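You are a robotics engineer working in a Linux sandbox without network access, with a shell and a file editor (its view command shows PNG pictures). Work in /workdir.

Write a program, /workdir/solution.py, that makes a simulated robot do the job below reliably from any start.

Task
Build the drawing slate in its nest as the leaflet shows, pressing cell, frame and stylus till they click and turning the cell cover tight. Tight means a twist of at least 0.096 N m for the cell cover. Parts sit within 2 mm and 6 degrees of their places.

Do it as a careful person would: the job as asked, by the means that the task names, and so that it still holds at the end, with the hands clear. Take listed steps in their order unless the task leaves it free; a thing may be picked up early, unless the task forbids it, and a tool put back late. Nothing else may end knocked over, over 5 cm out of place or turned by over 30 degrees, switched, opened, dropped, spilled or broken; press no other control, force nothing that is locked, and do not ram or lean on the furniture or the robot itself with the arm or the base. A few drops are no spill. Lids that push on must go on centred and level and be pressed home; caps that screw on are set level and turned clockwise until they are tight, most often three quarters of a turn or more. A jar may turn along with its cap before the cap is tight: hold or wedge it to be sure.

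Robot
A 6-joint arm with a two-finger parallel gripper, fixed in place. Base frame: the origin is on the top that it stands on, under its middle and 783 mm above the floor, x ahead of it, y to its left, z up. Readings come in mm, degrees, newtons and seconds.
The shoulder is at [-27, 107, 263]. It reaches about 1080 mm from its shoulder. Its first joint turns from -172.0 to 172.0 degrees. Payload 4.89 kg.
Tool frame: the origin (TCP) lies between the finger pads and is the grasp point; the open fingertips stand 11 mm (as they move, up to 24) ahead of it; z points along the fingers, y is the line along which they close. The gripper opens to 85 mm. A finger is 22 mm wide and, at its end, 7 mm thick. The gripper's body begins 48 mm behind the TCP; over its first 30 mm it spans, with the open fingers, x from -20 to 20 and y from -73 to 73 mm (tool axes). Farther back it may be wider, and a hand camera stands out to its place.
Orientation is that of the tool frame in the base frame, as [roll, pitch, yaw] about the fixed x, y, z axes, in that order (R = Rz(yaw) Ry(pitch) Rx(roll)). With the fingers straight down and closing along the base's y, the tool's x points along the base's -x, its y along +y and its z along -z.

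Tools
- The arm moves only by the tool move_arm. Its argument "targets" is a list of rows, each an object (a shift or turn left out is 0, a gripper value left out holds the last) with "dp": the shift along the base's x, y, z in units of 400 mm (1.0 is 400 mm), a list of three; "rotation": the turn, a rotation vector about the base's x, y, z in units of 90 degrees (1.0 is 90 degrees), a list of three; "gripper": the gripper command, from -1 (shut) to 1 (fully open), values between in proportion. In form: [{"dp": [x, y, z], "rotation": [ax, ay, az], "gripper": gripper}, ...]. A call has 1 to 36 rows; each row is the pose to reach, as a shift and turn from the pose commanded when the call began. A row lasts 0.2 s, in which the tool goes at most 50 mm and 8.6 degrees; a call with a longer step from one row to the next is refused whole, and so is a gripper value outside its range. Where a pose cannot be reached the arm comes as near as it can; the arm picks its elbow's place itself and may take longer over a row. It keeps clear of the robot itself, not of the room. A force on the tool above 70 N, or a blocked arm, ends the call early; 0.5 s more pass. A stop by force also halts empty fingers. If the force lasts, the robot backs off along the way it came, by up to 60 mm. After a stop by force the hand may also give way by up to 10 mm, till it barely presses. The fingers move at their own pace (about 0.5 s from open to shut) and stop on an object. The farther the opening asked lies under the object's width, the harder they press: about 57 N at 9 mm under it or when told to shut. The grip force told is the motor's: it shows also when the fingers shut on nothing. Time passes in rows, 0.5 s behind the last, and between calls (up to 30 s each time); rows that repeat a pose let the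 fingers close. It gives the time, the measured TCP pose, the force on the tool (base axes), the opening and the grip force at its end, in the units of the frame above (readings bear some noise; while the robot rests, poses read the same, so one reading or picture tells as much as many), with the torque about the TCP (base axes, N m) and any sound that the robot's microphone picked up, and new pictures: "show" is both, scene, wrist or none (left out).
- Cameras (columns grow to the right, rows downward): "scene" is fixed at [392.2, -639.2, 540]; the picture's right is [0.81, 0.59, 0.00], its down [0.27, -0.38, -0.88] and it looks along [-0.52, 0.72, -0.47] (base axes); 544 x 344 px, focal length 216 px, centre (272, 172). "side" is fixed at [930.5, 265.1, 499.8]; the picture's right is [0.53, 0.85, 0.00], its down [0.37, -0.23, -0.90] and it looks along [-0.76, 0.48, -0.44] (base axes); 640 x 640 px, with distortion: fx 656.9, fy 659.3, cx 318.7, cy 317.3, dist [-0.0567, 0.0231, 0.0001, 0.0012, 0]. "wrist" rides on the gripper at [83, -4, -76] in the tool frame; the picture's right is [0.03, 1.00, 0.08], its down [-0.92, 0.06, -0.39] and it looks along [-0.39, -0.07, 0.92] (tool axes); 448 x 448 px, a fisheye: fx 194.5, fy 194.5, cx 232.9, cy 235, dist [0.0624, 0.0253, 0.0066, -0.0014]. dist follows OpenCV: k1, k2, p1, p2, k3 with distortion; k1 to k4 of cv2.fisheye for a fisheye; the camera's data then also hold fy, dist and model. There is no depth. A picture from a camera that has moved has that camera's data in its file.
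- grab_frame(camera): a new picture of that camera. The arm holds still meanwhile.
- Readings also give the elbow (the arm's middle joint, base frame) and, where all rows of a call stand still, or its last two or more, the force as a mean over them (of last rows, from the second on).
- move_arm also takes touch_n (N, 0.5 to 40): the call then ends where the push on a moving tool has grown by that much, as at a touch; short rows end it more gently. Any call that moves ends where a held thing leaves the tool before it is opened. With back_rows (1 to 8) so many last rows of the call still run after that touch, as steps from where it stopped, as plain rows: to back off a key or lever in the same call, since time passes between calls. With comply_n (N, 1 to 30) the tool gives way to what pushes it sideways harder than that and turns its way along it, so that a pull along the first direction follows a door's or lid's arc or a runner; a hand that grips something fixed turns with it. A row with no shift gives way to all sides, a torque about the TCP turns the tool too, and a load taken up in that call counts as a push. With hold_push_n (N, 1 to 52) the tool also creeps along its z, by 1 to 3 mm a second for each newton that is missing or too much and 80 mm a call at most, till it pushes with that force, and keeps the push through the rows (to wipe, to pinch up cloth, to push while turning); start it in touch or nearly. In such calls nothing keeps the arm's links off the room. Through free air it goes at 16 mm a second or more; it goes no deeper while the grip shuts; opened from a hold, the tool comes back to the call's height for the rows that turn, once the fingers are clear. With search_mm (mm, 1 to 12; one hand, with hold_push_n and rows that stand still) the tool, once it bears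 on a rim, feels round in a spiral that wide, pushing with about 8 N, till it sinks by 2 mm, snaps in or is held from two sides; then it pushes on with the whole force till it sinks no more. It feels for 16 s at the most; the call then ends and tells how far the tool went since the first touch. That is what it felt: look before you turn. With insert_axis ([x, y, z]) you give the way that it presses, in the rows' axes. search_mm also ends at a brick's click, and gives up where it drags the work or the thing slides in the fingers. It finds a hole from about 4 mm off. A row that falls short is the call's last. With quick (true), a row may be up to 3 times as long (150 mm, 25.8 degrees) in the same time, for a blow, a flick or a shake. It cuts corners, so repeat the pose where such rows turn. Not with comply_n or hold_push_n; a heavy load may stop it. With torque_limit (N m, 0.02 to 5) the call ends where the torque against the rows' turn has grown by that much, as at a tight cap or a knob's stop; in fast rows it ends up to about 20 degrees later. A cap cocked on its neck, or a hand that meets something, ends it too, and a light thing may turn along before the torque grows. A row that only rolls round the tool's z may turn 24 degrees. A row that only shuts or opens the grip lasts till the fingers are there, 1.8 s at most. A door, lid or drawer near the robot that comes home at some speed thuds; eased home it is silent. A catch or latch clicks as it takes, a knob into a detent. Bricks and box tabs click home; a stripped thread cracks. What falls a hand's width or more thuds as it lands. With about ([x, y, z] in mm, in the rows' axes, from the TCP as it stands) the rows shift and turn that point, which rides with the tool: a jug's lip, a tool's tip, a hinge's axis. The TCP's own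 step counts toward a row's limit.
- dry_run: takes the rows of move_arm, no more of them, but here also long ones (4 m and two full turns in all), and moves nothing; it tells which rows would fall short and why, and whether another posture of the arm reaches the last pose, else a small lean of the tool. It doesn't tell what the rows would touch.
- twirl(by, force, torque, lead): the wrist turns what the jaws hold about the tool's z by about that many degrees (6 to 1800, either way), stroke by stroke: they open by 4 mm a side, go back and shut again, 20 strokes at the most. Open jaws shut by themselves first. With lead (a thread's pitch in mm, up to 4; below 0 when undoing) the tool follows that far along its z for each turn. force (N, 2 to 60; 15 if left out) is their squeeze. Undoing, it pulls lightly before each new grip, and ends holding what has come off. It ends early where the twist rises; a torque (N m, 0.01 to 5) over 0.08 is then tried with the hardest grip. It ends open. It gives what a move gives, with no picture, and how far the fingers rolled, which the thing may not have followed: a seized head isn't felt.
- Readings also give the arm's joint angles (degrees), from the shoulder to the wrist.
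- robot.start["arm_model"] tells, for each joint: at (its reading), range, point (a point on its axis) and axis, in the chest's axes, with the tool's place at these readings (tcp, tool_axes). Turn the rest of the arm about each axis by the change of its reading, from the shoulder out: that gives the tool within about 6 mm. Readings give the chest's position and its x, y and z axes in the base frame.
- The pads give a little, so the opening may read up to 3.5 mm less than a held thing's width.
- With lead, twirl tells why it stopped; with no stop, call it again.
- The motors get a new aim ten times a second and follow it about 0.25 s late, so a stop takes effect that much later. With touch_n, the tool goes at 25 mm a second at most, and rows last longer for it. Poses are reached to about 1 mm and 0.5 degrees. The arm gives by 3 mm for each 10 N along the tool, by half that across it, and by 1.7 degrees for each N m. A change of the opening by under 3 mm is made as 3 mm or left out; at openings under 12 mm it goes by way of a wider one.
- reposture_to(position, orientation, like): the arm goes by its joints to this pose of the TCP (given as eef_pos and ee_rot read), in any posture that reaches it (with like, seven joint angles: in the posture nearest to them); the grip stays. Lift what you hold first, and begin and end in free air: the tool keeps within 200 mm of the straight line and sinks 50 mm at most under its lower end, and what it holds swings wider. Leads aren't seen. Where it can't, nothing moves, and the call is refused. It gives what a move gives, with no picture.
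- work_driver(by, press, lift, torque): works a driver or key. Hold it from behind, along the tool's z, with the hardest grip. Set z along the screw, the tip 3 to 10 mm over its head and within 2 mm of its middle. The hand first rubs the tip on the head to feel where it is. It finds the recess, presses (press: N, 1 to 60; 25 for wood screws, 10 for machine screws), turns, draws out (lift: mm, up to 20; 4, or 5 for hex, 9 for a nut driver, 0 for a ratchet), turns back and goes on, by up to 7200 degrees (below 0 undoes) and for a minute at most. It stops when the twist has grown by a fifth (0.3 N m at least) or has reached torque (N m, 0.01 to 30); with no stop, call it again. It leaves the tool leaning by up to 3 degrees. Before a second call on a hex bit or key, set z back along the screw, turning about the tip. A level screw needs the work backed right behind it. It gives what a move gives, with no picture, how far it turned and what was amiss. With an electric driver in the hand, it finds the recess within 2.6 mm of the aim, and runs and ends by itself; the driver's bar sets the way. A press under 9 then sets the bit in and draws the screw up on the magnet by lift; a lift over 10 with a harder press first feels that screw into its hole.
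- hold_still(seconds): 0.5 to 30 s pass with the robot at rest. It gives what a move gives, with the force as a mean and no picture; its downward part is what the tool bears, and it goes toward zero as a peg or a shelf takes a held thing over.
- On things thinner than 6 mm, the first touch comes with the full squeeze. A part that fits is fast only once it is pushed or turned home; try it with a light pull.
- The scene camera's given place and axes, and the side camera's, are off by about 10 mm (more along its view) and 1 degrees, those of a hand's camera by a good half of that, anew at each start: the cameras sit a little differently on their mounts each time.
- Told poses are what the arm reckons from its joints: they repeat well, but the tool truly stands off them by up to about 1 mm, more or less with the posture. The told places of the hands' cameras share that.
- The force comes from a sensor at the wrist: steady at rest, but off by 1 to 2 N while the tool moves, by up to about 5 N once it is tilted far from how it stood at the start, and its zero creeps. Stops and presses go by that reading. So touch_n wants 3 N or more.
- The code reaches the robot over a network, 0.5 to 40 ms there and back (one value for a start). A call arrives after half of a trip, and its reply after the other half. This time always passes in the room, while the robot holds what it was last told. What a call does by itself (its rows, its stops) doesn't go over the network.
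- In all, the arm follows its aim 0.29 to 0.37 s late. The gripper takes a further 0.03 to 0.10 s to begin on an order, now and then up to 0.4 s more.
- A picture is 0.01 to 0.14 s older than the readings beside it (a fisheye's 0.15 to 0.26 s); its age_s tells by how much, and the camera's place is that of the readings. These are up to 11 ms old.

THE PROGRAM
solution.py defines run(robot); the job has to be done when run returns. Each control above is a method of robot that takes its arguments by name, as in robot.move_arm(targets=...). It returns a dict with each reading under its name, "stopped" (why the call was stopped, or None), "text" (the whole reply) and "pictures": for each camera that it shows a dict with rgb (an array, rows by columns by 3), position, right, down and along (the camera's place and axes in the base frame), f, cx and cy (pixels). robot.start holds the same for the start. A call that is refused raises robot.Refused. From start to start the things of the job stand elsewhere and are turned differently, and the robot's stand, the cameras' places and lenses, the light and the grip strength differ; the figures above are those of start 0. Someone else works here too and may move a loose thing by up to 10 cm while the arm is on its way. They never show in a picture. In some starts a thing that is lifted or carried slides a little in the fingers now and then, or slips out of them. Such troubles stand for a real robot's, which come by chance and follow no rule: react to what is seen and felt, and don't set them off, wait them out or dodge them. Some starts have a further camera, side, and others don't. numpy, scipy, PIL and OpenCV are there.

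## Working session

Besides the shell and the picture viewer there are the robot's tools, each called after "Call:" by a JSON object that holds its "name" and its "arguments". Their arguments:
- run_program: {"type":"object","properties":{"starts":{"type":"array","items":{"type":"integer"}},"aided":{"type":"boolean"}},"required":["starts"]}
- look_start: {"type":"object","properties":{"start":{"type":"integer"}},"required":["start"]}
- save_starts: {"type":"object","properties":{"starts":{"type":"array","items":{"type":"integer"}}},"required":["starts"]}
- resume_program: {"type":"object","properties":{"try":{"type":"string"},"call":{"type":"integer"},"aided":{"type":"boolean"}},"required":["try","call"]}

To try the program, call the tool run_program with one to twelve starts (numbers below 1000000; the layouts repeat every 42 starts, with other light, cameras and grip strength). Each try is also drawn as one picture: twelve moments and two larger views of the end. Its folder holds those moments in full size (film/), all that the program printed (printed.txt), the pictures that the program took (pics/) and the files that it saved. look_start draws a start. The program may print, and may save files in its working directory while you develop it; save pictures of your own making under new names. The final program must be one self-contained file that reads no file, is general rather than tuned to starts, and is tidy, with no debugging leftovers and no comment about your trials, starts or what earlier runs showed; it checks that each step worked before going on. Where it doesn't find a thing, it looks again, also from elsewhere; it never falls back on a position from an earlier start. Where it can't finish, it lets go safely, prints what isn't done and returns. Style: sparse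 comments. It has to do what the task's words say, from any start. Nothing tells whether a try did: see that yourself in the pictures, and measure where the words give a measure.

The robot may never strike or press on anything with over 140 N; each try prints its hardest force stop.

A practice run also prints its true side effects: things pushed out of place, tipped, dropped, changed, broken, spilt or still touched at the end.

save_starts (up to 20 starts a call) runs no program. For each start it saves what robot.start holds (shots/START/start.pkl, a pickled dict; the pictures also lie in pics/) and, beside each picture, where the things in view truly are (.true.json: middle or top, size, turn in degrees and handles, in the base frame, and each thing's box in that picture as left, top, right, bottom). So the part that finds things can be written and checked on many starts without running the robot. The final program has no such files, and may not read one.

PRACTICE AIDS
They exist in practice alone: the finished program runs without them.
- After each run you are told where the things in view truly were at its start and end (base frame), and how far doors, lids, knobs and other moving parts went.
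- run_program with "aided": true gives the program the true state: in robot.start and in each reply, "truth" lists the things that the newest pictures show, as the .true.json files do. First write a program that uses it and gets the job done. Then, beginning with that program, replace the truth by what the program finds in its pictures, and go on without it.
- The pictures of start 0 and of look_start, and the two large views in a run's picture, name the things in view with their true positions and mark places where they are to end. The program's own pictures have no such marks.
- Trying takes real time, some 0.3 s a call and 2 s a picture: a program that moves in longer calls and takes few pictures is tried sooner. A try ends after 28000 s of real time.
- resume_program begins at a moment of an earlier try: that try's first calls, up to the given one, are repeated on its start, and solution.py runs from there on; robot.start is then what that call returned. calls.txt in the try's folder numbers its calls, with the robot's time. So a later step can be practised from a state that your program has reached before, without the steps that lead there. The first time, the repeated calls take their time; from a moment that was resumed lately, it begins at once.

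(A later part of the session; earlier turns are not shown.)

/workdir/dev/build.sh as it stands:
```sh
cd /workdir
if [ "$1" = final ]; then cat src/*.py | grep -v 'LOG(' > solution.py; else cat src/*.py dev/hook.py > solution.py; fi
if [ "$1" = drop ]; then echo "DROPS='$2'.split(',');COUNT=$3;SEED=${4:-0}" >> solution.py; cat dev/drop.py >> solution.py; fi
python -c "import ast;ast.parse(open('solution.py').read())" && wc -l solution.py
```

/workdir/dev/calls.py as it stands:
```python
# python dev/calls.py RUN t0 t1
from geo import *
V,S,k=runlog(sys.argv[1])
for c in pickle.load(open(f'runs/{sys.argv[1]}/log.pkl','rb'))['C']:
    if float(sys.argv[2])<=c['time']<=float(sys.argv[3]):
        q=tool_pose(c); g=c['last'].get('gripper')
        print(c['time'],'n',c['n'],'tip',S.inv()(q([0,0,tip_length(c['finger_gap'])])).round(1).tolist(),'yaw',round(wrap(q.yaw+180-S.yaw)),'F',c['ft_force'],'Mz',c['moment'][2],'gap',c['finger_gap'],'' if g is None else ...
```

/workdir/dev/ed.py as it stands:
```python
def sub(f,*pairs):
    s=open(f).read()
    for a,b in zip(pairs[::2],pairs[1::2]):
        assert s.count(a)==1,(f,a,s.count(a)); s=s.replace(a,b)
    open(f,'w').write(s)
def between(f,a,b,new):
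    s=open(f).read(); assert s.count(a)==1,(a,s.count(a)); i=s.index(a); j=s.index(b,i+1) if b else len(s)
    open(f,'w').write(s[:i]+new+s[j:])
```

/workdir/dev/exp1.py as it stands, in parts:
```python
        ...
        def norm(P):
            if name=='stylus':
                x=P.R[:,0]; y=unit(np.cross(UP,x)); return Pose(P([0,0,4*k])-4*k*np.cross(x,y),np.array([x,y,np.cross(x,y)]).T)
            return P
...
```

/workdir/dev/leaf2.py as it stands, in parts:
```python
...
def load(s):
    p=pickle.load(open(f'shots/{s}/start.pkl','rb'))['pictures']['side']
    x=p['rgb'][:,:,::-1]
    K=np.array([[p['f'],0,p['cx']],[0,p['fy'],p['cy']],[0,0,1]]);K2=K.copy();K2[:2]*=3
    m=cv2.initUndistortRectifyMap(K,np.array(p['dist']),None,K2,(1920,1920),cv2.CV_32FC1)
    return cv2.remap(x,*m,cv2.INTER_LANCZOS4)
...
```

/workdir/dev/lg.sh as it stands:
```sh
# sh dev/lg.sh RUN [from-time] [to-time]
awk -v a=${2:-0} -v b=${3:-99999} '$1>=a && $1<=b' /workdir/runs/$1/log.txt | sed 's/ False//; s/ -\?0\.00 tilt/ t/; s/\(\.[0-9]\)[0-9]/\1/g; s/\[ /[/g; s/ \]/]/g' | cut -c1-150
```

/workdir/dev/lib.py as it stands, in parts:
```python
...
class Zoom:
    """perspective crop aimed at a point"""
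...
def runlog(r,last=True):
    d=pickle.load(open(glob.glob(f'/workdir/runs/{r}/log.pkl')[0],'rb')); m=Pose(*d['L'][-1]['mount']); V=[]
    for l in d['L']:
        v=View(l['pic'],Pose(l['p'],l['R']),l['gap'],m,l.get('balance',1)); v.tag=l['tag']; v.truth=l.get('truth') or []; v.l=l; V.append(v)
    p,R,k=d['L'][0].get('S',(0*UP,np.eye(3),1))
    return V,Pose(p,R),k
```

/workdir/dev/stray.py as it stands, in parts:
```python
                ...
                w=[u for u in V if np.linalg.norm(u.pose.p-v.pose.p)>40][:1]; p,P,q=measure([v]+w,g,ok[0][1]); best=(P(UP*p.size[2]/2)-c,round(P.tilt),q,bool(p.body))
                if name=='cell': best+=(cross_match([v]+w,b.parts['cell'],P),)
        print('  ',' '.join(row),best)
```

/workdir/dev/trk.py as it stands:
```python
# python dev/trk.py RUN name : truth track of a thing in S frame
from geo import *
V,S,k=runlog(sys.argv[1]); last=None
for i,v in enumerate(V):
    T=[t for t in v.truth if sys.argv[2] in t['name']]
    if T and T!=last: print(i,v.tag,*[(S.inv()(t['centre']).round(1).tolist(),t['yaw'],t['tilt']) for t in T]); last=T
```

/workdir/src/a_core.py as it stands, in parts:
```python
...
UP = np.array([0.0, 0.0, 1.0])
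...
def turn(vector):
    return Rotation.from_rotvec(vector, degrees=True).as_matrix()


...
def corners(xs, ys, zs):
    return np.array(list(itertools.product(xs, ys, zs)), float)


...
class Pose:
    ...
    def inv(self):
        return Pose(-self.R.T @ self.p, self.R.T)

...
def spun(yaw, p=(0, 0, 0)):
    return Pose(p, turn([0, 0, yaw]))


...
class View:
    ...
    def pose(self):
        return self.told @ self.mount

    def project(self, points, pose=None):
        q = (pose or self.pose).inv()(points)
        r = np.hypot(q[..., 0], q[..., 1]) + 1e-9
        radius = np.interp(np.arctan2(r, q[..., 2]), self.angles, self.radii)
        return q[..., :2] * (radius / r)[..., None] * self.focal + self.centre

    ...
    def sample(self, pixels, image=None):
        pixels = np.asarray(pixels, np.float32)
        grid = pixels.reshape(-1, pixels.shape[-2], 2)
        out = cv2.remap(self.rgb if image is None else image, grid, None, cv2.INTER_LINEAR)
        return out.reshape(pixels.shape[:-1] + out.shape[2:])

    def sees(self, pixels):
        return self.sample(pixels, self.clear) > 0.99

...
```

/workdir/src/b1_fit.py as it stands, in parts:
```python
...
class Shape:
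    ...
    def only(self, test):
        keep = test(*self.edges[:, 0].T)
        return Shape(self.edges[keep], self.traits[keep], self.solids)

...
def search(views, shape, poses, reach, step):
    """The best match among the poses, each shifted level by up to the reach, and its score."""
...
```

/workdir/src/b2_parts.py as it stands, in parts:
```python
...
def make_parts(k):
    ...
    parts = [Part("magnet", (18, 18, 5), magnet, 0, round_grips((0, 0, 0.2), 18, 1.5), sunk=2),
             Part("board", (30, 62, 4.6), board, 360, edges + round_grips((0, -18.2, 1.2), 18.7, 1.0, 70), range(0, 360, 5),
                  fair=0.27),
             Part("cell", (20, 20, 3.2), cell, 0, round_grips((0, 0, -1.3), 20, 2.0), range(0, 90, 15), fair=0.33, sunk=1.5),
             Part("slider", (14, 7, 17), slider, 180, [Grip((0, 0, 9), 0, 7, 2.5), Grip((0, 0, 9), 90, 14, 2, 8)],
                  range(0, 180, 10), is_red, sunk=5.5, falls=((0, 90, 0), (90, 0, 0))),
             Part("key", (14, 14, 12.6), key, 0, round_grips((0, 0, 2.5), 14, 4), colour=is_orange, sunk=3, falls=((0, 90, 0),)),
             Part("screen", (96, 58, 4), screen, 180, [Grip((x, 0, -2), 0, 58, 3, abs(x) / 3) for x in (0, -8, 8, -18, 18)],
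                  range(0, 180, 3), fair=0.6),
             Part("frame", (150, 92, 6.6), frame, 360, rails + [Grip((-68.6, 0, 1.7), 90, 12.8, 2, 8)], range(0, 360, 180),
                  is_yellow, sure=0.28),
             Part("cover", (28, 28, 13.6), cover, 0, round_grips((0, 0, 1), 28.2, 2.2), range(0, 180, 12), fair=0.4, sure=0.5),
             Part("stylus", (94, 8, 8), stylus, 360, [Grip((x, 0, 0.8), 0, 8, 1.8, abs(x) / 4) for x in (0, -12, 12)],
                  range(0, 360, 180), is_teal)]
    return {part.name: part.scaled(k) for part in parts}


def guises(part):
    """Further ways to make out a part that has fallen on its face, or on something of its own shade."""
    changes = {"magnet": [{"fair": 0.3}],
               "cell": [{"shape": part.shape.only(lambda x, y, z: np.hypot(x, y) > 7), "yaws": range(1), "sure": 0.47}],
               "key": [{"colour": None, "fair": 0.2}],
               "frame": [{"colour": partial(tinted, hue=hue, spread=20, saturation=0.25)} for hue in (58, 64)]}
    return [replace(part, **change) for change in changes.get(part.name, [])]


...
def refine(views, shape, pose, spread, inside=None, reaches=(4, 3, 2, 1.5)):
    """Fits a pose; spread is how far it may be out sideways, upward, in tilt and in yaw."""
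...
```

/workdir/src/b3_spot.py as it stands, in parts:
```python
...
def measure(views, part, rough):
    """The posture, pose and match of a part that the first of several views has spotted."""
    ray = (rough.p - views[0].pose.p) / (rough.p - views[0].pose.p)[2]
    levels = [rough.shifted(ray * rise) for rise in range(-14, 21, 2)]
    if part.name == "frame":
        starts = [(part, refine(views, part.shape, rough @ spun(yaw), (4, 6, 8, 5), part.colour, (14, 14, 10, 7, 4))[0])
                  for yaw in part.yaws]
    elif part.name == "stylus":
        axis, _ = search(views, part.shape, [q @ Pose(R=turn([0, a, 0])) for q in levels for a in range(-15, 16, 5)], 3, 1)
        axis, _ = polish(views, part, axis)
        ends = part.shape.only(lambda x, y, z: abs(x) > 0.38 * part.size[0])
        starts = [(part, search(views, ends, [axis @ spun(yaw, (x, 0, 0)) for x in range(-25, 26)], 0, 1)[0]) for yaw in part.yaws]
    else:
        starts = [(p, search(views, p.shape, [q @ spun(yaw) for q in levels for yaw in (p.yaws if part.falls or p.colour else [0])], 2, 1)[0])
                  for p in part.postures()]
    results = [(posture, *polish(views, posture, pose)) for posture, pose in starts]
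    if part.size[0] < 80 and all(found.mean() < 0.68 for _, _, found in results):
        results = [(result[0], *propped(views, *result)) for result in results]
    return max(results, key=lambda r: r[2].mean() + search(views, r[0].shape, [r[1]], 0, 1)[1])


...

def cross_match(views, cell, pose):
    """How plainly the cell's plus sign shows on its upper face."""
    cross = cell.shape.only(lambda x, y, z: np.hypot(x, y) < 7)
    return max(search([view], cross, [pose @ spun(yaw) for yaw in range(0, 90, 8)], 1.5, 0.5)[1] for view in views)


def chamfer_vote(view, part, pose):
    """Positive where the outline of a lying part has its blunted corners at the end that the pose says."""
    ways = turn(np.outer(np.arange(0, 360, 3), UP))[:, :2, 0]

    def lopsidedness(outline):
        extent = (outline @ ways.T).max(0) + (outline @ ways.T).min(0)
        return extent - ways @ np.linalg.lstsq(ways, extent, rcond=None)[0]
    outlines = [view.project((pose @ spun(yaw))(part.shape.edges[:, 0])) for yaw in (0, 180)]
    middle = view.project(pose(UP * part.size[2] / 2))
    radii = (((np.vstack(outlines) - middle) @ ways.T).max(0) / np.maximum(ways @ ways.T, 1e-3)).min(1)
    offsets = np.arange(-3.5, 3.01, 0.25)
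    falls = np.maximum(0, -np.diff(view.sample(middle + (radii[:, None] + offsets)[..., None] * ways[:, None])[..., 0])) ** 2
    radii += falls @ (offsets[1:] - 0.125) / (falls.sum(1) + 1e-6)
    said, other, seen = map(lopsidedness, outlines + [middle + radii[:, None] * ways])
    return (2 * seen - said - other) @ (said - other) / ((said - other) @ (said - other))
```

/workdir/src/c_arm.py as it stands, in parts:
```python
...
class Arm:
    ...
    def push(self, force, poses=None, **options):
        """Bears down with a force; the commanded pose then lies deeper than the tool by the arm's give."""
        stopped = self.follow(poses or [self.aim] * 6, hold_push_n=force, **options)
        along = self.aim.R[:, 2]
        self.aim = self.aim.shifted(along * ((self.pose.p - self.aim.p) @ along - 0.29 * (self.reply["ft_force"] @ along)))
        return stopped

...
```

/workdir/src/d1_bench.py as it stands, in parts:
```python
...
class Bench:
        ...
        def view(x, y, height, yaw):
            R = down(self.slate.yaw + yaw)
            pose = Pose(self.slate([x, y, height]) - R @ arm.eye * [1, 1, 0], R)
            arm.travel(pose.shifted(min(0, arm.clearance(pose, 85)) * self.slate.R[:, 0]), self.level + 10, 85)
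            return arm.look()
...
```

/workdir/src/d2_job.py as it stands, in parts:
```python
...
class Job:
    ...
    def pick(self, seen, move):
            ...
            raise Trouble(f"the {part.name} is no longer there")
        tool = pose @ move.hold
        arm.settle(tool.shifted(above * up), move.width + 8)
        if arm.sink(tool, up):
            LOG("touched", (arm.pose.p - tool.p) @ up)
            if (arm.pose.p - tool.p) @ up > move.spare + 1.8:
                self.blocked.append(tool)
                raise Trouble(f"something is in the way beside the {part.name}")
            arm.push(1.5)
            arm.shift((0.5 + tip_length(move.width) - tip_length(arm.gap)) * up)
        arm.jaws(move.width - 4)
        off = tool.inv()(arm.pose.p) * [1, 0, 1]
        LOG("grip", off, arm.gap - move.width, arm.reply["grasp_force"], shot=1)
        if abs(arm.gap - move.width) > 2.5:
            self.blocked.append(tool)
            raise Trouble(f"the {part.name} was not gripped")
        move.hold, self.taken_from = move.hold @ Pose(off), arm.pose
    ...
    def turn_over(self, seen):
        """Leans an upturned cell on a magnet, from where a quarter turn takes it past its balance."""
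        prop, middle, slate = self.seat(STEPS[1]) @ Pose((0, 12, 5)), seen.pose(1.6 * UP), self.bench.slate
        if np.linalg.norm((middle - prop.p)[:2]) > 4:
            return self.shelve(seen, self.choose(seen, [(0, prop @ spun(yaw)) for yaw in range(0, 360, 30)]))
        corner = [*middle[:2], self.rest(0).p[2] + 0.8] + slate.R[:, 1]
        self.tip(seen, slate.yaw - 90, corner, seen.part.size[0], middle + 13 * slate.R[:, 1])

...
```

```bash
cd /workdir && python dev/calls.py 039_start47 475 483 | cut -c1-170; python dev/calls.py 039_start47 506 513 | cut -c1-170; cat > dev/t.py <<'E'
from geo import *
out=[]
for r in sorted(glob.glob('runs/03[2-79]*')):
    C=pickle.load(open(r+'/log.pkl','rb'))['C']
    F=np.array([[c['time'],c['ft_force'][2]] for c in C if c['finger_gap']>80 and not c['opt'] and abs(abs(c['ee_rot'][0])-180)<3 and abs(c['ee_rot'][1])<3])
    out.append('%s:%.1f..%.1f'%(r[14:],F[:,1].min(),F[:,1].max()))
print(' '.join(out))
E
python dev/t.py
```

```text
475.9 n 5 tip [-19.8, 28.0, 13.2] yaw -84 F [0.0, -0.1, 0.1] Mz 0.01 gap 28.4 28.1 0.1   
478.1 n 7 tip [-19.7, 27.7, 5.2] yaw -84 F [-0.7, -0.3, 0.8] Mz 0.01 gap 28.4  0.1 {'touch_n': 3.5} stopped in row 7: the force on the tool changed by as much a 
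479.9 n 6 tip [-19.7, 27.6, 5.2] yaw -84 F [-0.4, -0.6, 1.0] Mz 0.0 gap 28.4  0.1 {'hold_push_n': 1.5}  
480.8 n 1 tip [-19.6, 27.8, 5.8] yaw -84 F [-0.5, -0.3, 0.1] Mz 0.01 gap 28.4  0.0   
482.6 n 3 tip [-19.3, 27.8, 7.3] yaw -84 F [0.1, 0.1, 4.6] Mz 0.02 gap 16.0 16.1 0.0   
507.7 n 7 tip [-20.6, 27.5, 2.7] yaw -84 F [0.1, -0.5, 3.4] Mz 0.03 gap 28.4  0.1 {'touch_n': 3.5}  
508.9 n 1 tip [-20.7, 27.5, 2.8] yaw -84 F [0.4, 0.0, 1.4] Mz 0.02 gap 28.4  0.4 {'touch_n': 3.5} stopped in row 1: the force on the tool changed by as much a 
510.8 n 6 tip [-20.7, 27.5, 2.8] yaw -84 F [0.1, 0.3, 1.1] Mz 0.02 gap 28.0  0.0 {'hold_push_n': 1.5}  
511.6 n 1 tip [-20.8, 27.6, 3.7] yaw -84 F [0.2, 0.1, 0.0] Mz 0.01 gap 28.0  0.1   
16:-1.3..0.9 24:-0.8..1.9 26:-0.8..0.8 32:-1.3..0.7 0:-0.8..0.5 10:-0.4..1.3 11:-0.6..0.7 7:-1.1..0.7 8:-1.4..0.3 9:-1.1..1.0 12:-0.6..1.0 13:-0.7..1.4 14:-0.5..1.4 15:-1.0..1.4 18:-0.8..1.5 19:-1.1..0.3 21:-1.0..1.0 22:-0.4..1.0 23:-1.3..0.9 25:-0.7..0.7 27:-0.5..0.8 28:-2.1..0.5 29:-1.2..1.5 30:-1.1..0.6 31:-0.6..1.0 33:-0.5..0.7 28:-2.4..0.5 34:-0.9..0.7 35:-0.9..0.6 36:-1.0..0.8 37:-1.6..0.4 38:-0.8..0.8 39:-0.5..1.4 40:-0.5..1.4 41:-1.0..0.3 43:-0.9..1.1 45:-0.6..1.0 46:-0.5..0.9 48:-1.1..1.0 49:-0.7..1.0 50:-1.3..0.2 44:-0.6..0.9 47:-0.6..1.0
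```

```bash
cd /workdir && cat > dev/e.py <<'E'
from ed import *
sub('src/d2_job.py','middle + 13 * slate.R[:, 1])','middle + slate.R @ [0, 13, 6])','arm.push(1.5)','arm.push(2.5)')
E
python dev/e.py; sh dev/build.sh drop magnet,board,cell,slider,key,screen,frame,cover,stylus 9 1
```

```text
1652 solution.py
```

Call:
{"name": "run_program", "arguments": {"starts": [43,46,48,49,50], "aided": true}}

```text
start 43: the program ran to its end; ended at 2437 s after 1470 calls; force stops 0; side effects: none; picture: runs/040_start43/film.png
truly, at the start (base frame, mm): round magnet middle [331.0, 836.0, 6.0], turned -132.0 degrees; round magnet middle [293.0, 744.0, 6.0], turned -123.0 degrees; slate circuit board middle [128.0, 551.0, 6.0], turned 83.0 degrees; erase key middle [246.0, 796.0, -3.0], turned -107.0 degrees; lock slider middle [228.0, 608.0, -2.0], turned -64.0 degrees; screen panel middle [110.0, 448.0, 6.0], turned -112.0 degrees; coin cell middle [259.0, 651.0, 5.0], turned 67.0 degrees; slate frame middle [50.0, 557.0, 7.0], turned -110.0 degrees; cell cover middle [353.0, 747.0, -3.0], turned 25.0 degrees; stylus middle [277.0, 500.0, -6.0], turned 49.0 degrees; front shell middle [-176.0, 604.0, 1.0], turned 79.0 degrees; battery middle [-159.0, 647.0, 0.0], turned -99.0 degrees; toy handle number two middle [-171.0, 648.0, -3.0], turned -99.0 degrees; slate parts board middle [82.0, 497.0, -1.0], turned 78.0 degrees
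truly, at the end (base frame, mm): round magnet middle [148.0, 762.0, 3.0], turned 139.0 degrees; round magnet middle [139.0, 722.0, 3.0], turned 53.0 degrees; slate circuit board middle [159.0, 807.0, 7.0], turned 77.0 degrees; erase key middle [176.0, 802.0, 12.0], turned -120.0 degrees; lock slider middle [185.0, 765.0, 8.0], turned -103.0 degrees; screen panel middle [134.0, 669.0, 4.0], turned -106.0 degrees; coin cell middle [145.0, 810.0, 8.0], turned 75.0 degrees; slate frame middle [83.0, 516.0, 10.0], turned -126.0 degrees; cell cover middle [353.0, 747.0, -3.0], turned 25.0 degrees; stylus middle [277.0, 500.0, -6.0], turned 49.0 degrees; slate back middle [148.0, 758.0, 4.0], turned 77.0 degrees; small parts board middle [303.0, 769.0, -3.0], turned 71.0 degrees; slate leaflet middle [216.0, 1079.0, 129.0], turned 77.0 degrees; slate parts board middle [82.0, 497.0, -1.0], turned 78.0 degrees; battery middle [-113.0, 973.0, 0.0], turned -108.0 degrees; front shell middle [-135.0, 933.0, 1.0], turned 70.0 degrees
Stopped: the screen would not go in: the screen is no longer there. Not done: screen, frame, cover, stylus.
troubles 22

start 46: the program ran to its end; ended at 1406 s after 833 calls; force stops 0; side effects: none; picture: runs/040_start46/film.png
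truly, at the start (base frame, mm): round magnet middle [927.0, 32.0, 14.0], turned -176.0 degrees; round magnet middle [823.0, 24.0, 14.0], turned -158.0 degrees; slate circuit board middle [624.0, 126.0, 14.0], turned -161.0 degrees; erase key middle [808.0, 72.0, 5.0], turned 172.0 degrees; lock slider middle [694.0, 135.0, 7.0], turned -126.0 degrees; screen panel middle [517.0, 86.0, 14.0], turned -149.0 degrees; coin cell middle [725.0, 12.0, 13.0], turned 18.0 degrees; slate frame middle [538.0, 212.0, 13.0], turned 136.0 degrees; cell cover middle [961.0, -22.0, 5.0], turned 165.0 degrees; stylus middle [572.0, -54.0, 2.0], turned 0.0 degrees; front shell middle [545.0, 420.0, 8.0], turned 8.0 degrees; battery middle [591.0, 418.0, 8.0], turned -170.0 degrees; toy handle number two middle [589.0, 429.0, 4.0], turned -170.0 degrees; slate parts board middle [545.0, 136.0, 7.0], turned 20.0 degrees
truly, at the end (base frame, mm): round magnet middle [800.0, 163.0, 11.0], turned -113.0 degrees; round magnet middle [758.0, 159.0, 11.0], turned -99.0 degrees; slate circuit board middle [847.0, 167.0, 15.0], turned 5.0 degrees; erase key middle [849.0, 150.0, 21.0], turned 170.0 degrees; lock slider middle [815.0, 128.0, 17.0], turned -174.0 degrees; screen panel middle [779.0, 161.0, 17.0], turned -174.0 degrees; coin cell middle [846.0, 182.0, 16.0], turned 118.0 degrees; slate frame middle [796.0, 163.0, 21.0], turned 6.0 degrees; cell cover middle [846.0, 183.0, 26.0], turned 45.0 degrees; stylus middle [776.0, 196.0, 27.0], turned 6.0 degrees; slate back middle [796.0, 163.0, 12.0], turned 6.0 degrees; small parts board middle [850.0, 28.0, 5.0], turned 7.0 degrees; slate parts board middle [545.0, 136.0, 7.0], turned 20.0 degrees; slate leaflet middle [1103.0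, 204.0, 127.0], turned 1.0 degrees; battery middle [591.0, 418.0, 8.0], turned -170.0 degrees; toy handle number two middle [589.0, 429.0, 4.0], turned -170.0 degrees
troubles 13

start 48: the program ran to its end; ended at 1237 s after 745 calls; force stops 0; side effects: none; picture: runs/040_start48/film.png
truly, at the start (base frame, mm): round magnet middle [658.0, 43.0, 9.0], turned -147.0 degrees; round magnet middle [741.0, 100.0, 9.0], turned -157.0 degrees; slate circuit board middle [548.0, 12.0, 9.0], turned 39.0 degrees; erase key middle [799.0, 125.0, 5.0], turned -133.0 degrees; lock slider middle [683.0, 130.0, 2.0], turned 75.0 degrees; screen panel middle [477.0, -61.0, 9.0], turned 25.0 degrees; coin cell middle [819.0, 163.0, 8.0], turned -165.0 degrees; slate frame middle [453.0, 81.0, 8.0], turned -39.0 degrees; cell cover middle [771.0, 58.0, 0.0], turned -72.0 degrees; stylus middle [498.0, -159.0, 3.0], turned 87.0 degrees; front shell middle [493.0, 505.0, 4.0], turned 37.0 degrees; battery middle [533.0, 526.0, 4.0], turned -141.0 degrees; toy handle number three middle [526.0, 535.0, 0.0], turned -141.0 degrees; battery middle [317.0, 277.0, 4.0], turned -132.0 degrees; toy handle number two middle [308.0, 285.0, 0.0], turned -132.0 degrees; battery lead middle [277.0, 286.0, 11.0]
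truly, at the end (base frame, mm): round magnet middle [608.0, 179.0, 6.0], turned -41.0 degrees; round magnet middle [637.0, 207.0, 6.0], turned -82.0 degrees; slate circuit board middle [670.0, 238.0, 10.0], turned 44.0 degrees; erase key middle [682.0, 226.0, 15.0], turned 108.0 degrees; lock slider middle [670.0, 189.0, 11.0], turned 44.0 degrees; screen panel middle [623.0, 193.0, 11.0], turned 44.0 degrees; coin cell middle [660.0, 248.0, 11.0], turned -120.0 degrees; slate frame middle [635.0, 204.0, 16.0], turned 44.0 degrees; cell cover middle [767.0, 49.0, 0.0], turned 87.0 degrees; stylus middle [498.0, -159.0, 3.0], turned 87.0 degrees; small parts board middle [758.0, 118.0, 0.0], turned 38.0 degrees; slate back middle [635.0, 204.0, 7.0], turned 44.0 degrees; slate parts board middle [482.0, -11.0, 2.0], turned 48.0 degrees; slate leaflet middle [858.0, 430.0, 127.0], turned 47.0 degrees; battery middle [317.0, 277.0, 4.0], turned -132.0 degrees; toy handle number two middle [308.0, 285.0, 0.0], turned -132.0 degrees
Stopped: the cover was not found. Not done: cover, stylus.
troubles 9

start 49: the program ran to its end; ended at 1611 s after 948 calls; force stops 0; side effects: none; picture: runs/040_start49/film.png
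truly, at the start (base frame, mm): round magnet middle [599.0, -423.0, 7.0], turned -36.0 degrees; round magnet middle [673.0, -486.0, 7.0], turned 155.0 degrees; slate circuit board middle [499.0, -339.0, 7.0], turned -41.0 degrees; erase key middle [524.0, -440.0, -2.0], turned -73.0 degrees; lock slider middle [642.0, -440.0, 6.0], turned 34.0 degrees; screen panel middle [405.0, -272.0, 7.0], turned 127.0 degrees; coin cell middle [745.0, -543.0, 6.0], turned -38.0 degrees; slate frame middle [587.0, -228.0, 6.0], turned 148.0 degrees; cell cover middle [644.0, -532.0, -1.0], turned 25.0 degrees; stylus middle [442.0, -124.0, 1.0], turned 166.0 degrees; battery middle [724.0, -29.0, 2.0], turned 151.0 degrees; slate parts board middle [459.0, -271.0, 1.0], turned -32.0 degrees; front shell middle [690.0, 1.0, 2.0], turned -31.0 degrees; toy handle number two middle [730.0, -19.0, -2.0], turned 151.0 degrees; battery lead middle [723.0, 11.0, 8.0]; slate back middle [727.0, -356.0, 6.0], turned -33.0 degrees
truly, at the end (base frame, mm): round magnet middle [731.0, -358.0, 4.0], turned 12.0 degrees; round magnet middle [696.0, -336.0, 4.0], turned 179.0 degrees; slate circuit board middle [769.0, -384.0, 8.0], turned -33.0 degrees; erase key middle [760.0, -398.0, 14.0], turned 13.0 degrees; lock slider middle [720.0, -395.0, 10.0], turned 147.0 degrees; screen panel middle [712.0, -347.0, 10.0], turned 147.0 degrees; coin cell middle [777.0, -372.0, 9.0], turned 103.0 degrees; slate frame middle [727.0, -357.0, 15.0], turned -33.0 degrees; cell cover middle [701.0, -434.0, -1.0], turned -102.0 degrees; stylus middle [442.0, -124.0, 1.0], turned 166.0 degrees; slate back middle [727.0, -357.0, 6.0], turned -33.0 degrees; small parts board middle [690.0, -500.0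, -2.0], turned -38.0 degrees; slate leaflet middle [1007.0, -527.0, 135.0], turned -33.0 degrees; slate parts board middle [459.0, -271.0, 1.0], turned -32.0 degrees; battery middle [1016.0, -181.0, 2.0], turned 142.0 degrees; front shell middle [987.0, -147.0, 2.0], turned -40.0 degrees
Stopped: the cover was not found. Not done: cover, stylus.
troubles 12

start 50: the program ran to its end; ended at 1455 s after 882 calls; force stops 0; side effects: none; picture: runs/040_start50/film.png
truly, at the start (base frame, mm): round magnet middle [441.0, -489.0, 8.0], turned -16.0 degrees; round magnet middle [517.0, -557.0, 8.0], turned 144.0 degrees; slate circuit board middle [397.0, -364.0, 9.0], turned -48.0 degrees; erase key middle [473.0, -587.0, -1.0], turned 6.0 degrees; lock slider middle [627.0, -644.0, 7.0], turned -90.0 degrees; screen panel middle [306.0, -302.0, 8.0], turned -60.0 degrees; coin cell middle [588.0, -626.0, 7.0], turned 158.0 degrees; slate frame middle [496.0, -250.0, 6.0], turned 89.0 degrees; cell cover middle [419.0, -550.0, 0.0], turned -60.0 degrees; stylus middle [228.0, -343.0, 2.0], turned -48.0 degrees
truly, at the end (base frame, mm): round magnet middle [598.0, -444.0, 6.0], turned 63.0 degrees; round magnet middle [566.0, -416.0, 6.0], turned -138.0 degrees; slate circuit board middle [633.0, -476.0, 10.0], turned -42.0 degrees; erase key middle [621.0, -490.0, 15.0], turned 95.0 degrees; lock slider middle [582.0, -479.0, 11.0], turned -42.0 degrees; screen panel middle [582.0, -430.0, 11.0], turned -42.0 degrees; coin cell middle [643.0, -465.0, 11.0], turned 20.0 degrees; slate frame middle [595.0, -442.0, 16.0], turned -42.0 degrees; cell cover middle [643.0, -465.0, 21.0], turned -49.0 degrees; stylus middle [606.0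, -404.0, 21.0], turned -42.0 degrees; slate back middle [595.0, -442.0, 7.0], turned -42.0 degrees; small parts board middle [534.0, -574.0, -1.0], turned -43.0 degrees; slate parts board middle [365.0, -301.0, 2.0], turned -37.0 degrees; slate leaflet middle [842.0, -648.0, 126.0], turned -42.0 degrees; battery middle [643.0, -119.0, 3.0], turned 142.0 degrees; toy handle number two middle [650.0, -109.0, -1.0], turned 142.0 degrees
troubles 16
```

```bash
cd /workdir && python dev/sum.py 040 | cut -c1-330
```

```text
040_start43 snaps 1 twist [] repokes 3 slid [] cost ['229:79', '301:89', '337:94', '362:83', '384:105', '543:40', '893:91', '924:61', '1063:94', '1129:92', '1155:39', '1200:93', '1264:93', '1363:93', '1498:75', '1630:94', '1762:93', '1820:95', '1896:97', '1987:63', '2063:91', '2188:66', '2225:91', '2305:64', '2425:90'] Fmax 22 [
      105 #18 magnet TEST DROP
      253 #41 board TEST DROP
      326 #54 board the board was not gripped
      353 #57 board something is in the way beside the board
      375 #60 board something is in the way beside the board
      535 #77 cell TEST DROP
      631 #89 slider TEST DROP
      740 #105 key TEST DROP
      842 #119 screen TEST DROP
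      907 #132 screen something is in the way beside the screen
     1078 #172 screen something is in the way beside the screen
     1139 #185 screen something is in the way beside the screen
     1217 #198 screen something is in the way beside the screen
     1273 #210 screen stopped in row 5: the held thing left the tool; the commanded pose is now 
     1378 #234 screen something is in the way beside the screen
     1651 #301 screen something is in the way beside the screen
     1770 #327 screen something is in the way beside the screen
     1841 #339 screen something is in the way beside the screen
     1930 #355 screen the screen is off its seat
     2080 #390 screen something is in the way beside the screen
     2236 #428 screen something is in the way beside the screen
     2428 #479 screen the screen is no longer there
040_start46 snaps 3 twist ['1.60'] repokes 0 slid ['395:2.50', '947:2.00'] cost ['213:27', '243:87', '415:74', '450:78', '758:66', '822:94', '888:71'] Fmax 29 ok
       95 #18 magnet TEST DROP
      234 #39 board TEST DROP
      352 #53 cell TEST DROP
      406 #61 cell the cell is off its seat
      434 #65 cell the cell was not gripped
      467 #68 cell something is in the way beside the cell
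      568 #76 slider TEST DROP
      642 #89 key TEST DROP
      738 #103 screen TEST DROP
      844 #124 screen something is in the way beside the screen
     1000 #154 frame TEST DROP
     1089 #169 cover TEST DROP
     1339 #182 stylus TEST DROP
040_start48 snaps 2 twist [] repokes 1 slid ['569:2.00'] cost ['254:34', '326:37', '859:66'] Fmax 17 [('cell cover', [-61.6, -217.5, -20.3], 143), ('stylus', [-334.1, -199.2, -17.6], 15)]
      101 #20 magnet TEST DROP
      281 #44 board TEST DROP
      432 #68 cell TEST DROP
      530 #81 slider TEST DROP
      620 #93 key TEST DROP
      827 #129 screen TEST DROP
      871 #139 screen the frame was not gripped
      983 #161 frame TEST DROP
     1071 #176 cover TEST DROP
040_start49 snaps 2 twist [] repokes 1 slid [] cost ['286:96', '417:34', '554:29', '583:38', '629:72', '666:69', '716:69', '810:25'] Fmax 29 [('erase key', [0.6, 0.6, 0.1], 180), ('cell cover', [-29.3, -93.2, -20.4], 180), ('stylus', [-349.1, 6.6, -18.7], 165)]
       97 #18 magnet TEST DROP
      238 #39 board TEST DROP
      344 #55 board the board is not down on its seat
      394 #60 board the board is not down on its seat
      540 #76 cell TEST DROP
      565 #82 cell the cell was not gripped
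      650 #94 cell the cell was not gripped
      913 #125 slider TEST DROP
     1109 #158 key TEST DROP
     1208 #172 screen TEST DROP
     1316 #186 frame TEST DROP
     1414 #201 cover TEST DROP
040_start50 snaps 3 twist ['1.70'] repokes 0 slid ['226:4.00'] cost ['173:68', '199:47', '373:69', '562:30', '596:30', '620:31'] Fmax 35 ok
      100 #19 magnet TEST DROP
      122 #24 magnet the magnet was not gripped
      144 #28 magnet the magnet was not gripped
      165 #32 magnet the magnet was not gripped
      188 #36 magnet the magnet was not gripped
      328 #56 board TEST DROP
      505 #81 cell TEST DROP
      546 #88 cell the cell was not gripped
      582 #94 cell the cell was not gripped
      608 #99 cell the cell was not gripped
      794 #123 slider TEST DROP
      877 #135 key TEST DROP
      966 #148 screen TEST DROP
     1064 #164 frame TEST DROP
     1165 #180 cover TEST DROP
     1389 #194 stylus TEST DROP
```

```bash
cd /workdir && sh dev/lg.sh 040_start43 840 1220 | grep -v 'pre \|push' | cut -c1-120; python dev/trk.py 040_start43 screen | sed -n 2,8p; cat > dev/t.py <<'E'
from geo import *
ims=[]
for run,name,t0,size in (('040_start43','screen panel',120,200),('040_start48','cell cover',177,60),('040_start49','cell cover',202,60),('040_start49','erase key',159,40)):
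    V,S,k=runlog(run); c=np.array([t for v in V[t0:] for t in v.truth if t['name']==name][0]['centre'])
    idx=[t0,t0+1] if 'cover' not in name else sorted([i for i in range(t0,len(V)) if V[i].sees(V[i].project([c,c]))[0]],key=lambda i:np.linalg.norm(V[i].pose.p-c))[:2]
    for i in idx:
        im=Zoom(V[i],c,size,300).im; cv2.putText(im,f'{run[-2:]}:{i}',(5,20),0,.6,(255,0,0),2); ims.append(im)
cv2.imwrite('v/a.png',np.vstack([np.hstack(ims[0::2]),np.hstack(ims[1::2])]))
E
python dev/t.py
```

```text
  842 #119 TROUBLE screen TEST DROP
  854 #122 inspect screen [-202.1 48.7 -3.7] -6.5 5.8 [0.4 0.5] | err [-81.2 -97.5 -8.9] -6.9 tilt 16
  858 #124 inspect frame [-218.3 49.2 2.7] 173.6 3.5 [0.8 0.8] | err [0.1 -0.3 -0.1] 0.2 tilt 4
  858 #124 choose 10.0 19.5 [-5.6 -33.0 25.8] lean 0.0 yaw -6.3
  867 #126 grip [0.6 -0. 0.6] -0.3 19.4 | hand [4.5 -33.5 -5.3] 0 tilt 4
  876 #127 shelved [-0.4 0.0 -5.2] | hand [4.5 -33.3 -5.4] 0 tilt 3
  893 #131 inspect screen [-198.4 -46.2 -0.6] -6.3 4.4 [0.4 0.3 0.4] | err [12.3 -116.0 -6.] -6.7 tilt 16
  893 #131 choose 91.5 54.1 [0. 0. 18.3] lean 0.0 yaw 0.0
  907 #132 touched 9.6
  907 #132 TROUBLE screen something is in the way beside the screen
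  919 #135 inspect screen [-198.3 -47.0 -0.6] -6.3 4.0 [0.4 0.3 0.4] | err [13.0 -116.1 -6.] -6.8 tilt 16
  924 #137 inspect frame [-216.3 -43.3 2.4] 173.8 2.2 [0.7 0.5] | err [0.3 -0.6 0.3] 0.4 tilt 3
  924 #137 choose 61.9 19.5 [-5.6 33.0 25.8] lean 0.0 yaw -6.1
  936 #139 grip [-0.1 0. 0.2] -0.3 19.6 | hand [5.1 33.2 -4.3] -1 tilt 3
  945 #140 shelved [0.0 0.5 -6.5] | hand [5.4 33.7 -6.0] 0 tilt 4
 1004 #156 inspect screen [-198.2 52.1 -0.3] -6.2 3.1 [0.1 0.4 0.4] | err [-83.3 -93.0 -5.5] -6.6 tilt 16
 1063 #171 inspect screen [-198.4 52.5 -2.9] -6.1 14.9 [0.6 0.3 0.4] | err [-83.4 -93.3 -8.1] -6.5 tilt 16
 1063 #171 choose 94.5 54.1 [-7.4 0. 18.3] lean 0.0 yaw 0.0
 1078 #172 touched 11.4
 1078 #172 TROUBLE screen something is in the way beside the screen
 1090 #175 inspect screen [-197.1 58.6 -11.6] -4.6 2.6 [0.8 0.5 0.2] | err [-89.6 -90.4 -16.7] -5.0 tilt 16
 1094 #177 inspect frame [-215.7 59.4 2.8] 175.4 2.6 [0.7 0.4] | err [0.6 -0.4 0.0] 0.0 tilt 4
 1094 #177 choose 9.9 19.5 [-5.6 -33.0 25.8] lean 0.0 yaw -4.5
 1104 #179 grip [-0.2 0. 0.2] -0.3 19.3 | hand [5.6 -33.7 -4.7] 0 tilt 4
 1112 #180 shelved [-0.1 -0.4 -3.5] | hand [6.0 -32.9 -4.4] 0 tilt 1
 1129 #184 inspect screen [-199.0 -32.8 -1.5] -4.3 4.0 [0.4 0.2 0.4] | err [-0.9 -113.4 -6.9] -4.7 tilt 16
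 1129 #184 choose 92.2 54.1 [0. 0. 18.3] lean 0.0 yaw 0.0
 1139 #185 touched 9.8
 1139 #185 TROUBLE screen something is in the way beside the screen
 1151 #188 inspect screen [-198.3 -33.2 -0.8] -4.5 3.9 [0.4 0.3 0.4] | err [-0.2 -112.9 -6.1] -4.9 tilt 16
 1155 #190 inspect frame [-216.3 -29.9 2.6] 175.6 2.6 [0.8 0.4] | err [0.4 -0.5 0.6] 0.1 tilt 3
 1155 #190 choose 39.0 19.5 [-5.6 -33.0 25.8] lean 0.0 yaw -4.4
 1175 #192 grip [-0.2 -0. -1.5] -0.3 19.2 | hand [4.8 -33.2 -3.4] 0 tilt 3
 1183 #193 shelved [-0.0 -0.6 -3.5] | hand [4.8 -32.9 -3.3] 0 tilt 1
 1200 #197 inspect screen [-198.7 65.2 0.1] -4.5 1.3 [0.4 0.3 0.3] | err [-96.3 -90.4 -4.9] -4.9 tilt 16
 1200 #197 choose 93.9 54.1 [-7.4 0. 18.3] lean 0.0 yaw 0.0
 1217 #198 touched 9.0
 1217 #198 TROUBLE screen something is in the way beside the screen
120  ([-88.3, -7.4, 7.1], -103.0, 16)
354  ([-89.5, -6.7, 6.1], -106.0, 16)
```

View /workdir/v/a.png

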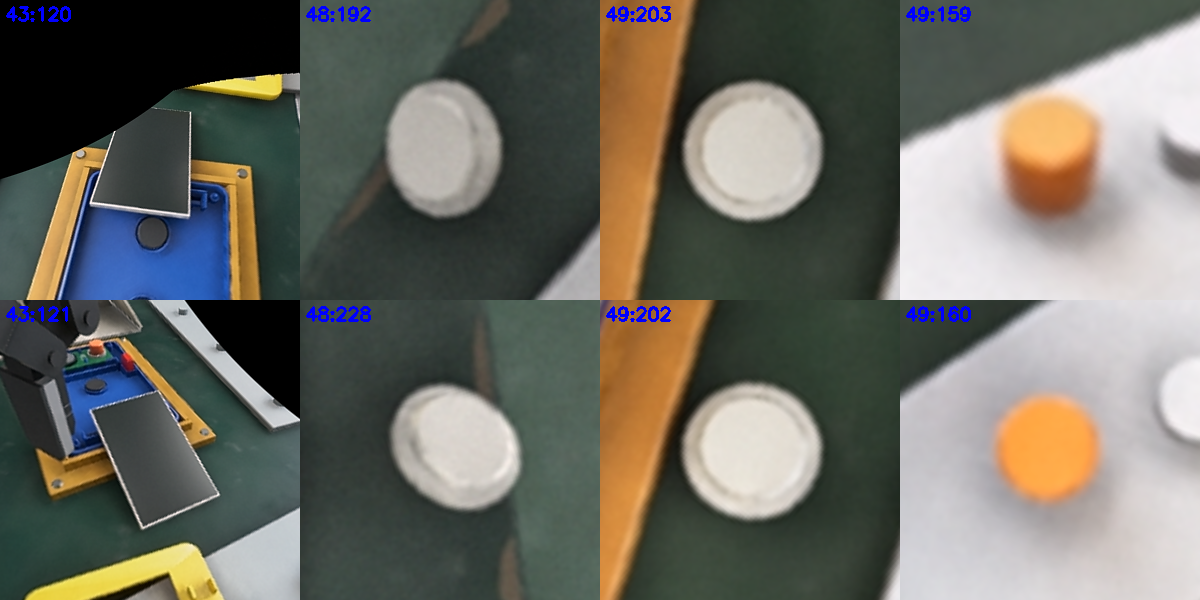

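```bash
cd /workdir && grep -h "inspect screen" runs/0[34]*/log.txt | grep -v 'err \[ *-\?[0-9][0-9]\|[0-9] -\?[0-9][0-9][0-9]\?\.[0-9]* -\?[0-9.]* *\] -\?[0-9.]* tilt' | sed 's/.* \[\([0-9. ]*\)\] False.*/\1/' | awk '{print ($1+$2)/2}' | sort -n | head -5 | tr '\n' ' '; cat > dev/e.py <<'E'
from ed import *
between('src/b2_parts.py','    changes = {"magnet"','               "frame": [','''    blank = {"shape": part.shape.only(lambda *_: ~part.shape.tone.any(1)), "yaws": range(1), "sure": 0.47}
    changes = {"cell": [blank], "cover": [blank], "magnet": [{"fair": 0.3}], "screen": [{"fair": 0.2}], "board": [{"fair": 0.15}],
               "key": [{"colour": None, "fair": 0.2}],
''')
sub('src/b2_parts.py','fair=0.6),','fair=0.6, sure=0.62),')
sub('src/b3_spot.py','''    results = [(posture, *polish''','''    if part.name == "screen":
        starts.append((part, refine(views, part.shape, starts[0][1], (4, 6, 10, 5), None, (12, 12, 9, 6, 4))[0]))
    results = [(posture, *polish''')
between('src/b3_spot.py','def cross_match','def chamfer_vote','''def face_up(views, part, pose):
    """How plainly the cell's plus sign or the cover's fin shows on top."""
    mark = part.shape.only(lambda *_: part.shape.tone.any(1))
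    return max(search([view], mark, [pose @ spun(yaw) for yaw in range(0, 180, 6)], 1.5, 0.5)[1] for view in views)


''')
E
python dev/e.py; sed -i "s/if name=='cell': best+=(cross_match(\[v\]+w,b.parts\['cell'\],P),)/if name in('cell','cover'): best+=(face_up([v]+w,b.parts[name],P).round(2),)/" dev/stray.py; python dev/stray.py 040_start43:screen:120 040_start48:cover:177 040_start49:cover:202
cat > dev/t.py <<'E'
from geo import *
out=[];K=[]
for r in sorted(glob.glob('runs/03[2-7]*')+glob.glob('runs/040*')):
    run=r[5:]; d=pickle.load(open(r+'/log.pkl','rb')); V,S,k=runlog(run); P=make_parts(k)
    for s in d['S']:
        W=[V[i] for i in s['views']]; q=Pose(s['p'],s['R'])
        if s['tag']!='inspect': continue
        T=[t for t in W[-1].truth if t['name']==dict(cover='cell cover',key='erase key').get(s['name']) and np.linalg.norm(t['centre']-q.p)<12]
        if not T: continue
        if s['name']=='cover': out.append(round(face_up(W,P['cover'],q),2))
        elif T[0]['tilt'] in (0,180) and np.linalg.norm(S.inv()(q.p)[:2]-(53,-18))>15:
            g=P['key']; f=q@Pose(g.size*UP,turn([180,0,0])); sc=[]
            for a in (q,f):
                a,m=refine(W,g.shape,a,(1,1,0,0)); sc.append(m.mean())
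            K.append((T[0]['tilt'],round(sc[0]-sc[1],2)))
print(np.sort(out)[:12]); print([float(k[1]) for k in sorted(K)])
E
python dev/t.py
```

```text
0.74 0.81 0.825 0.825 0.835 040_start43:screen:120 [-89.53  -6.71   6.11] 16
   113: 0.45/0.35 118: 0.49/0.36 139: 0.39/0.44 139: 0.39/0.44 (array([ 0.12,  0.13, -1.12]), 17, array([0.89, 0.72]), False)
   113: 0.45/0.35 118: 0.49/0.36 139: 0.39/0.44 139: 0.39/0.44 (array([ 0.12,  0.13, -1.12]), 17, array([0.89, 0.72]), False)
040_start48:cover:177 [ -12.07 -202.69   -0.56] 143
   131: 0.38/0.27 131: 0.38/0.29 190: 0.37/0.29 201: 0.44/0.35 (array([ 1.61, -1.34, -1.85]), 0, array([0.23, 0.3 ]), False, np.float64(0.61))
   131: 0.63/0.33 131: 0.64/0.39 190: 0.33/0.74 201: 0.68/0.49 (array([ 2.93, -0.68,  4.83]), 38, array([0.94, 0.54]), False, np.float64(0.28))
040_start49:cover:202 [ 20.62 -79.44   0.09] 180
   133: 0.39/0.30 137: 0.40/0.28 206: 0.38/0.32 210: 0.40/0.34 (array([-0.46, -0.4 ,  2.92]), 0, array([0.57, 0.52]), False, np.float64(0.29))
   133: 0.89/0.77 137: 0.89/0.75 206: 0.86/0.75 210: 0.86/0.74 (array([-0.46, -0.42,  2.89]), 0, array([0.94, 0.84]), False, np.float64(0.29))
[0.35 0.35 0.37 0.37 0.38 0.38 0.38 0.38 0.38 0.38 0.39 0.44]
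[-0.01, -0.0, -0.0, 0.0, 0.0, -0.0, 0.0, 0.0, -0.0, 0.0, -0.0, 0.0, -0.0, -0.0, 0.0, 0.0, 0.0, 0.0, 0.0, -0.0, -0.0, -0.0, -0.0, 0.0, -0.0, -0.0, -0.0, 0.0, 0.0, 0.0, -0.0, 0.0, 0.0, -0.0, 0.0, 0.0, 0.01, 0.01, 0.01, 0.01, 0.01, 0.01, 0.01, 0.01, 0.03, 0.04, 0.0, 0.0]
```

```bash
cd /workdir && cat > dev/e.py <<'E'
from ed import *
between('src/b3_spot.py','def face_up','def chamfer_vote','''def unevenness(view, middle):
    """How much a small level patch differs from a smooth shading; a plus sign or a fin makes it large."""
    grid = corners(range(-5, 6), range(-5, 6), [1])
    shade = view.sample(view.project(middle + grid)).mean(1)
    return np.std(shade - grid @ np.linalg.lstsq(grid, shade, rcond=None)[0]) / shade.mean()


''')
E
python dev/e.py; sed -i "s/face_up(\[v\]+w,b.parts\[name\],P).round(2)/np.array([unevenness(u,P(4*UP))*100 for u in V])/" dev/stray.py; python dev/stray.py 040_start48:cover:177 040_start49:cover:202 032_start16:cell:52 037_start50:cell:60 | sed 's/.*array/ /'
cat > dev/t.py <<'E'
from geo import *
out={}
for r in sorted(glob.glob('runs/03[2-79]*')+glob.glob('runs/040*')):
    run=r[5:]; d=pickle.load(open(r+'/log.pkl','rb')); V,S,k=runlog(run); P=make_parts(k)
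    for s in d['S']:
        W=[V[i] for i in s['views']]; q=Pose(s['p'],s['R'])
        if s['tag']!='inspect': continue
        T=[t for t in W[-1].truth if t['name']==dict(cover='cell cover',cell='coin cell').get(s['name']) and np.linalg.norm(t['centre']-q.p)<12]
        if T: out.setdefault((s['name'],T[0]['tilt']>90),[]).append(100*max(unevenness(v,q(4*UP)) for v in W))
for k,o in out.items(): print(k,np.sort(o)[:8],max(o))
E
python dev/t.py
```

```text
040_start48:cover:177 [ -12.07 -202.69   -0.56] 143
 ([ 1.01,  1.19, 10.68,  4.77]))
 ([ 1.79,  2.21, 10.5 ,  3.64]))
040_start49:cover:202 [ 20.62 -79.44   0.09] 180
 ([0.4 , 0.42, 0.35, 0.18]))
 ([0.4 , 0.42, 0.35, 0.18]))
032_start16:cell:52 [ -28.22 -104.56   -6.31] 180
 ([1.65, 0.76, 0.59, 0.43]))
 ([1.64, 0.64, 0.57, 0.43]))
037_start50:cell:60 [ 109.95 -122.31   -0.49] 180
 ([16.02, 14.16,  5.77, 15.13]))
 ([1.03, 0.27, 0.94, 0.48]))
('cell', False) [15.23 15.27 15.78 15.9  16.07 16.22 16.24 16.99] 33.432101508147824
('cover', False) [5.85 7.29 7.57 7.71 7.99 8.01 8.02 8.08] 27.094988102781485
('cell', True) [0.37 0.86 1.07 1.34 1.43 2.06 2.17 2.19] 13.121773283350727
```

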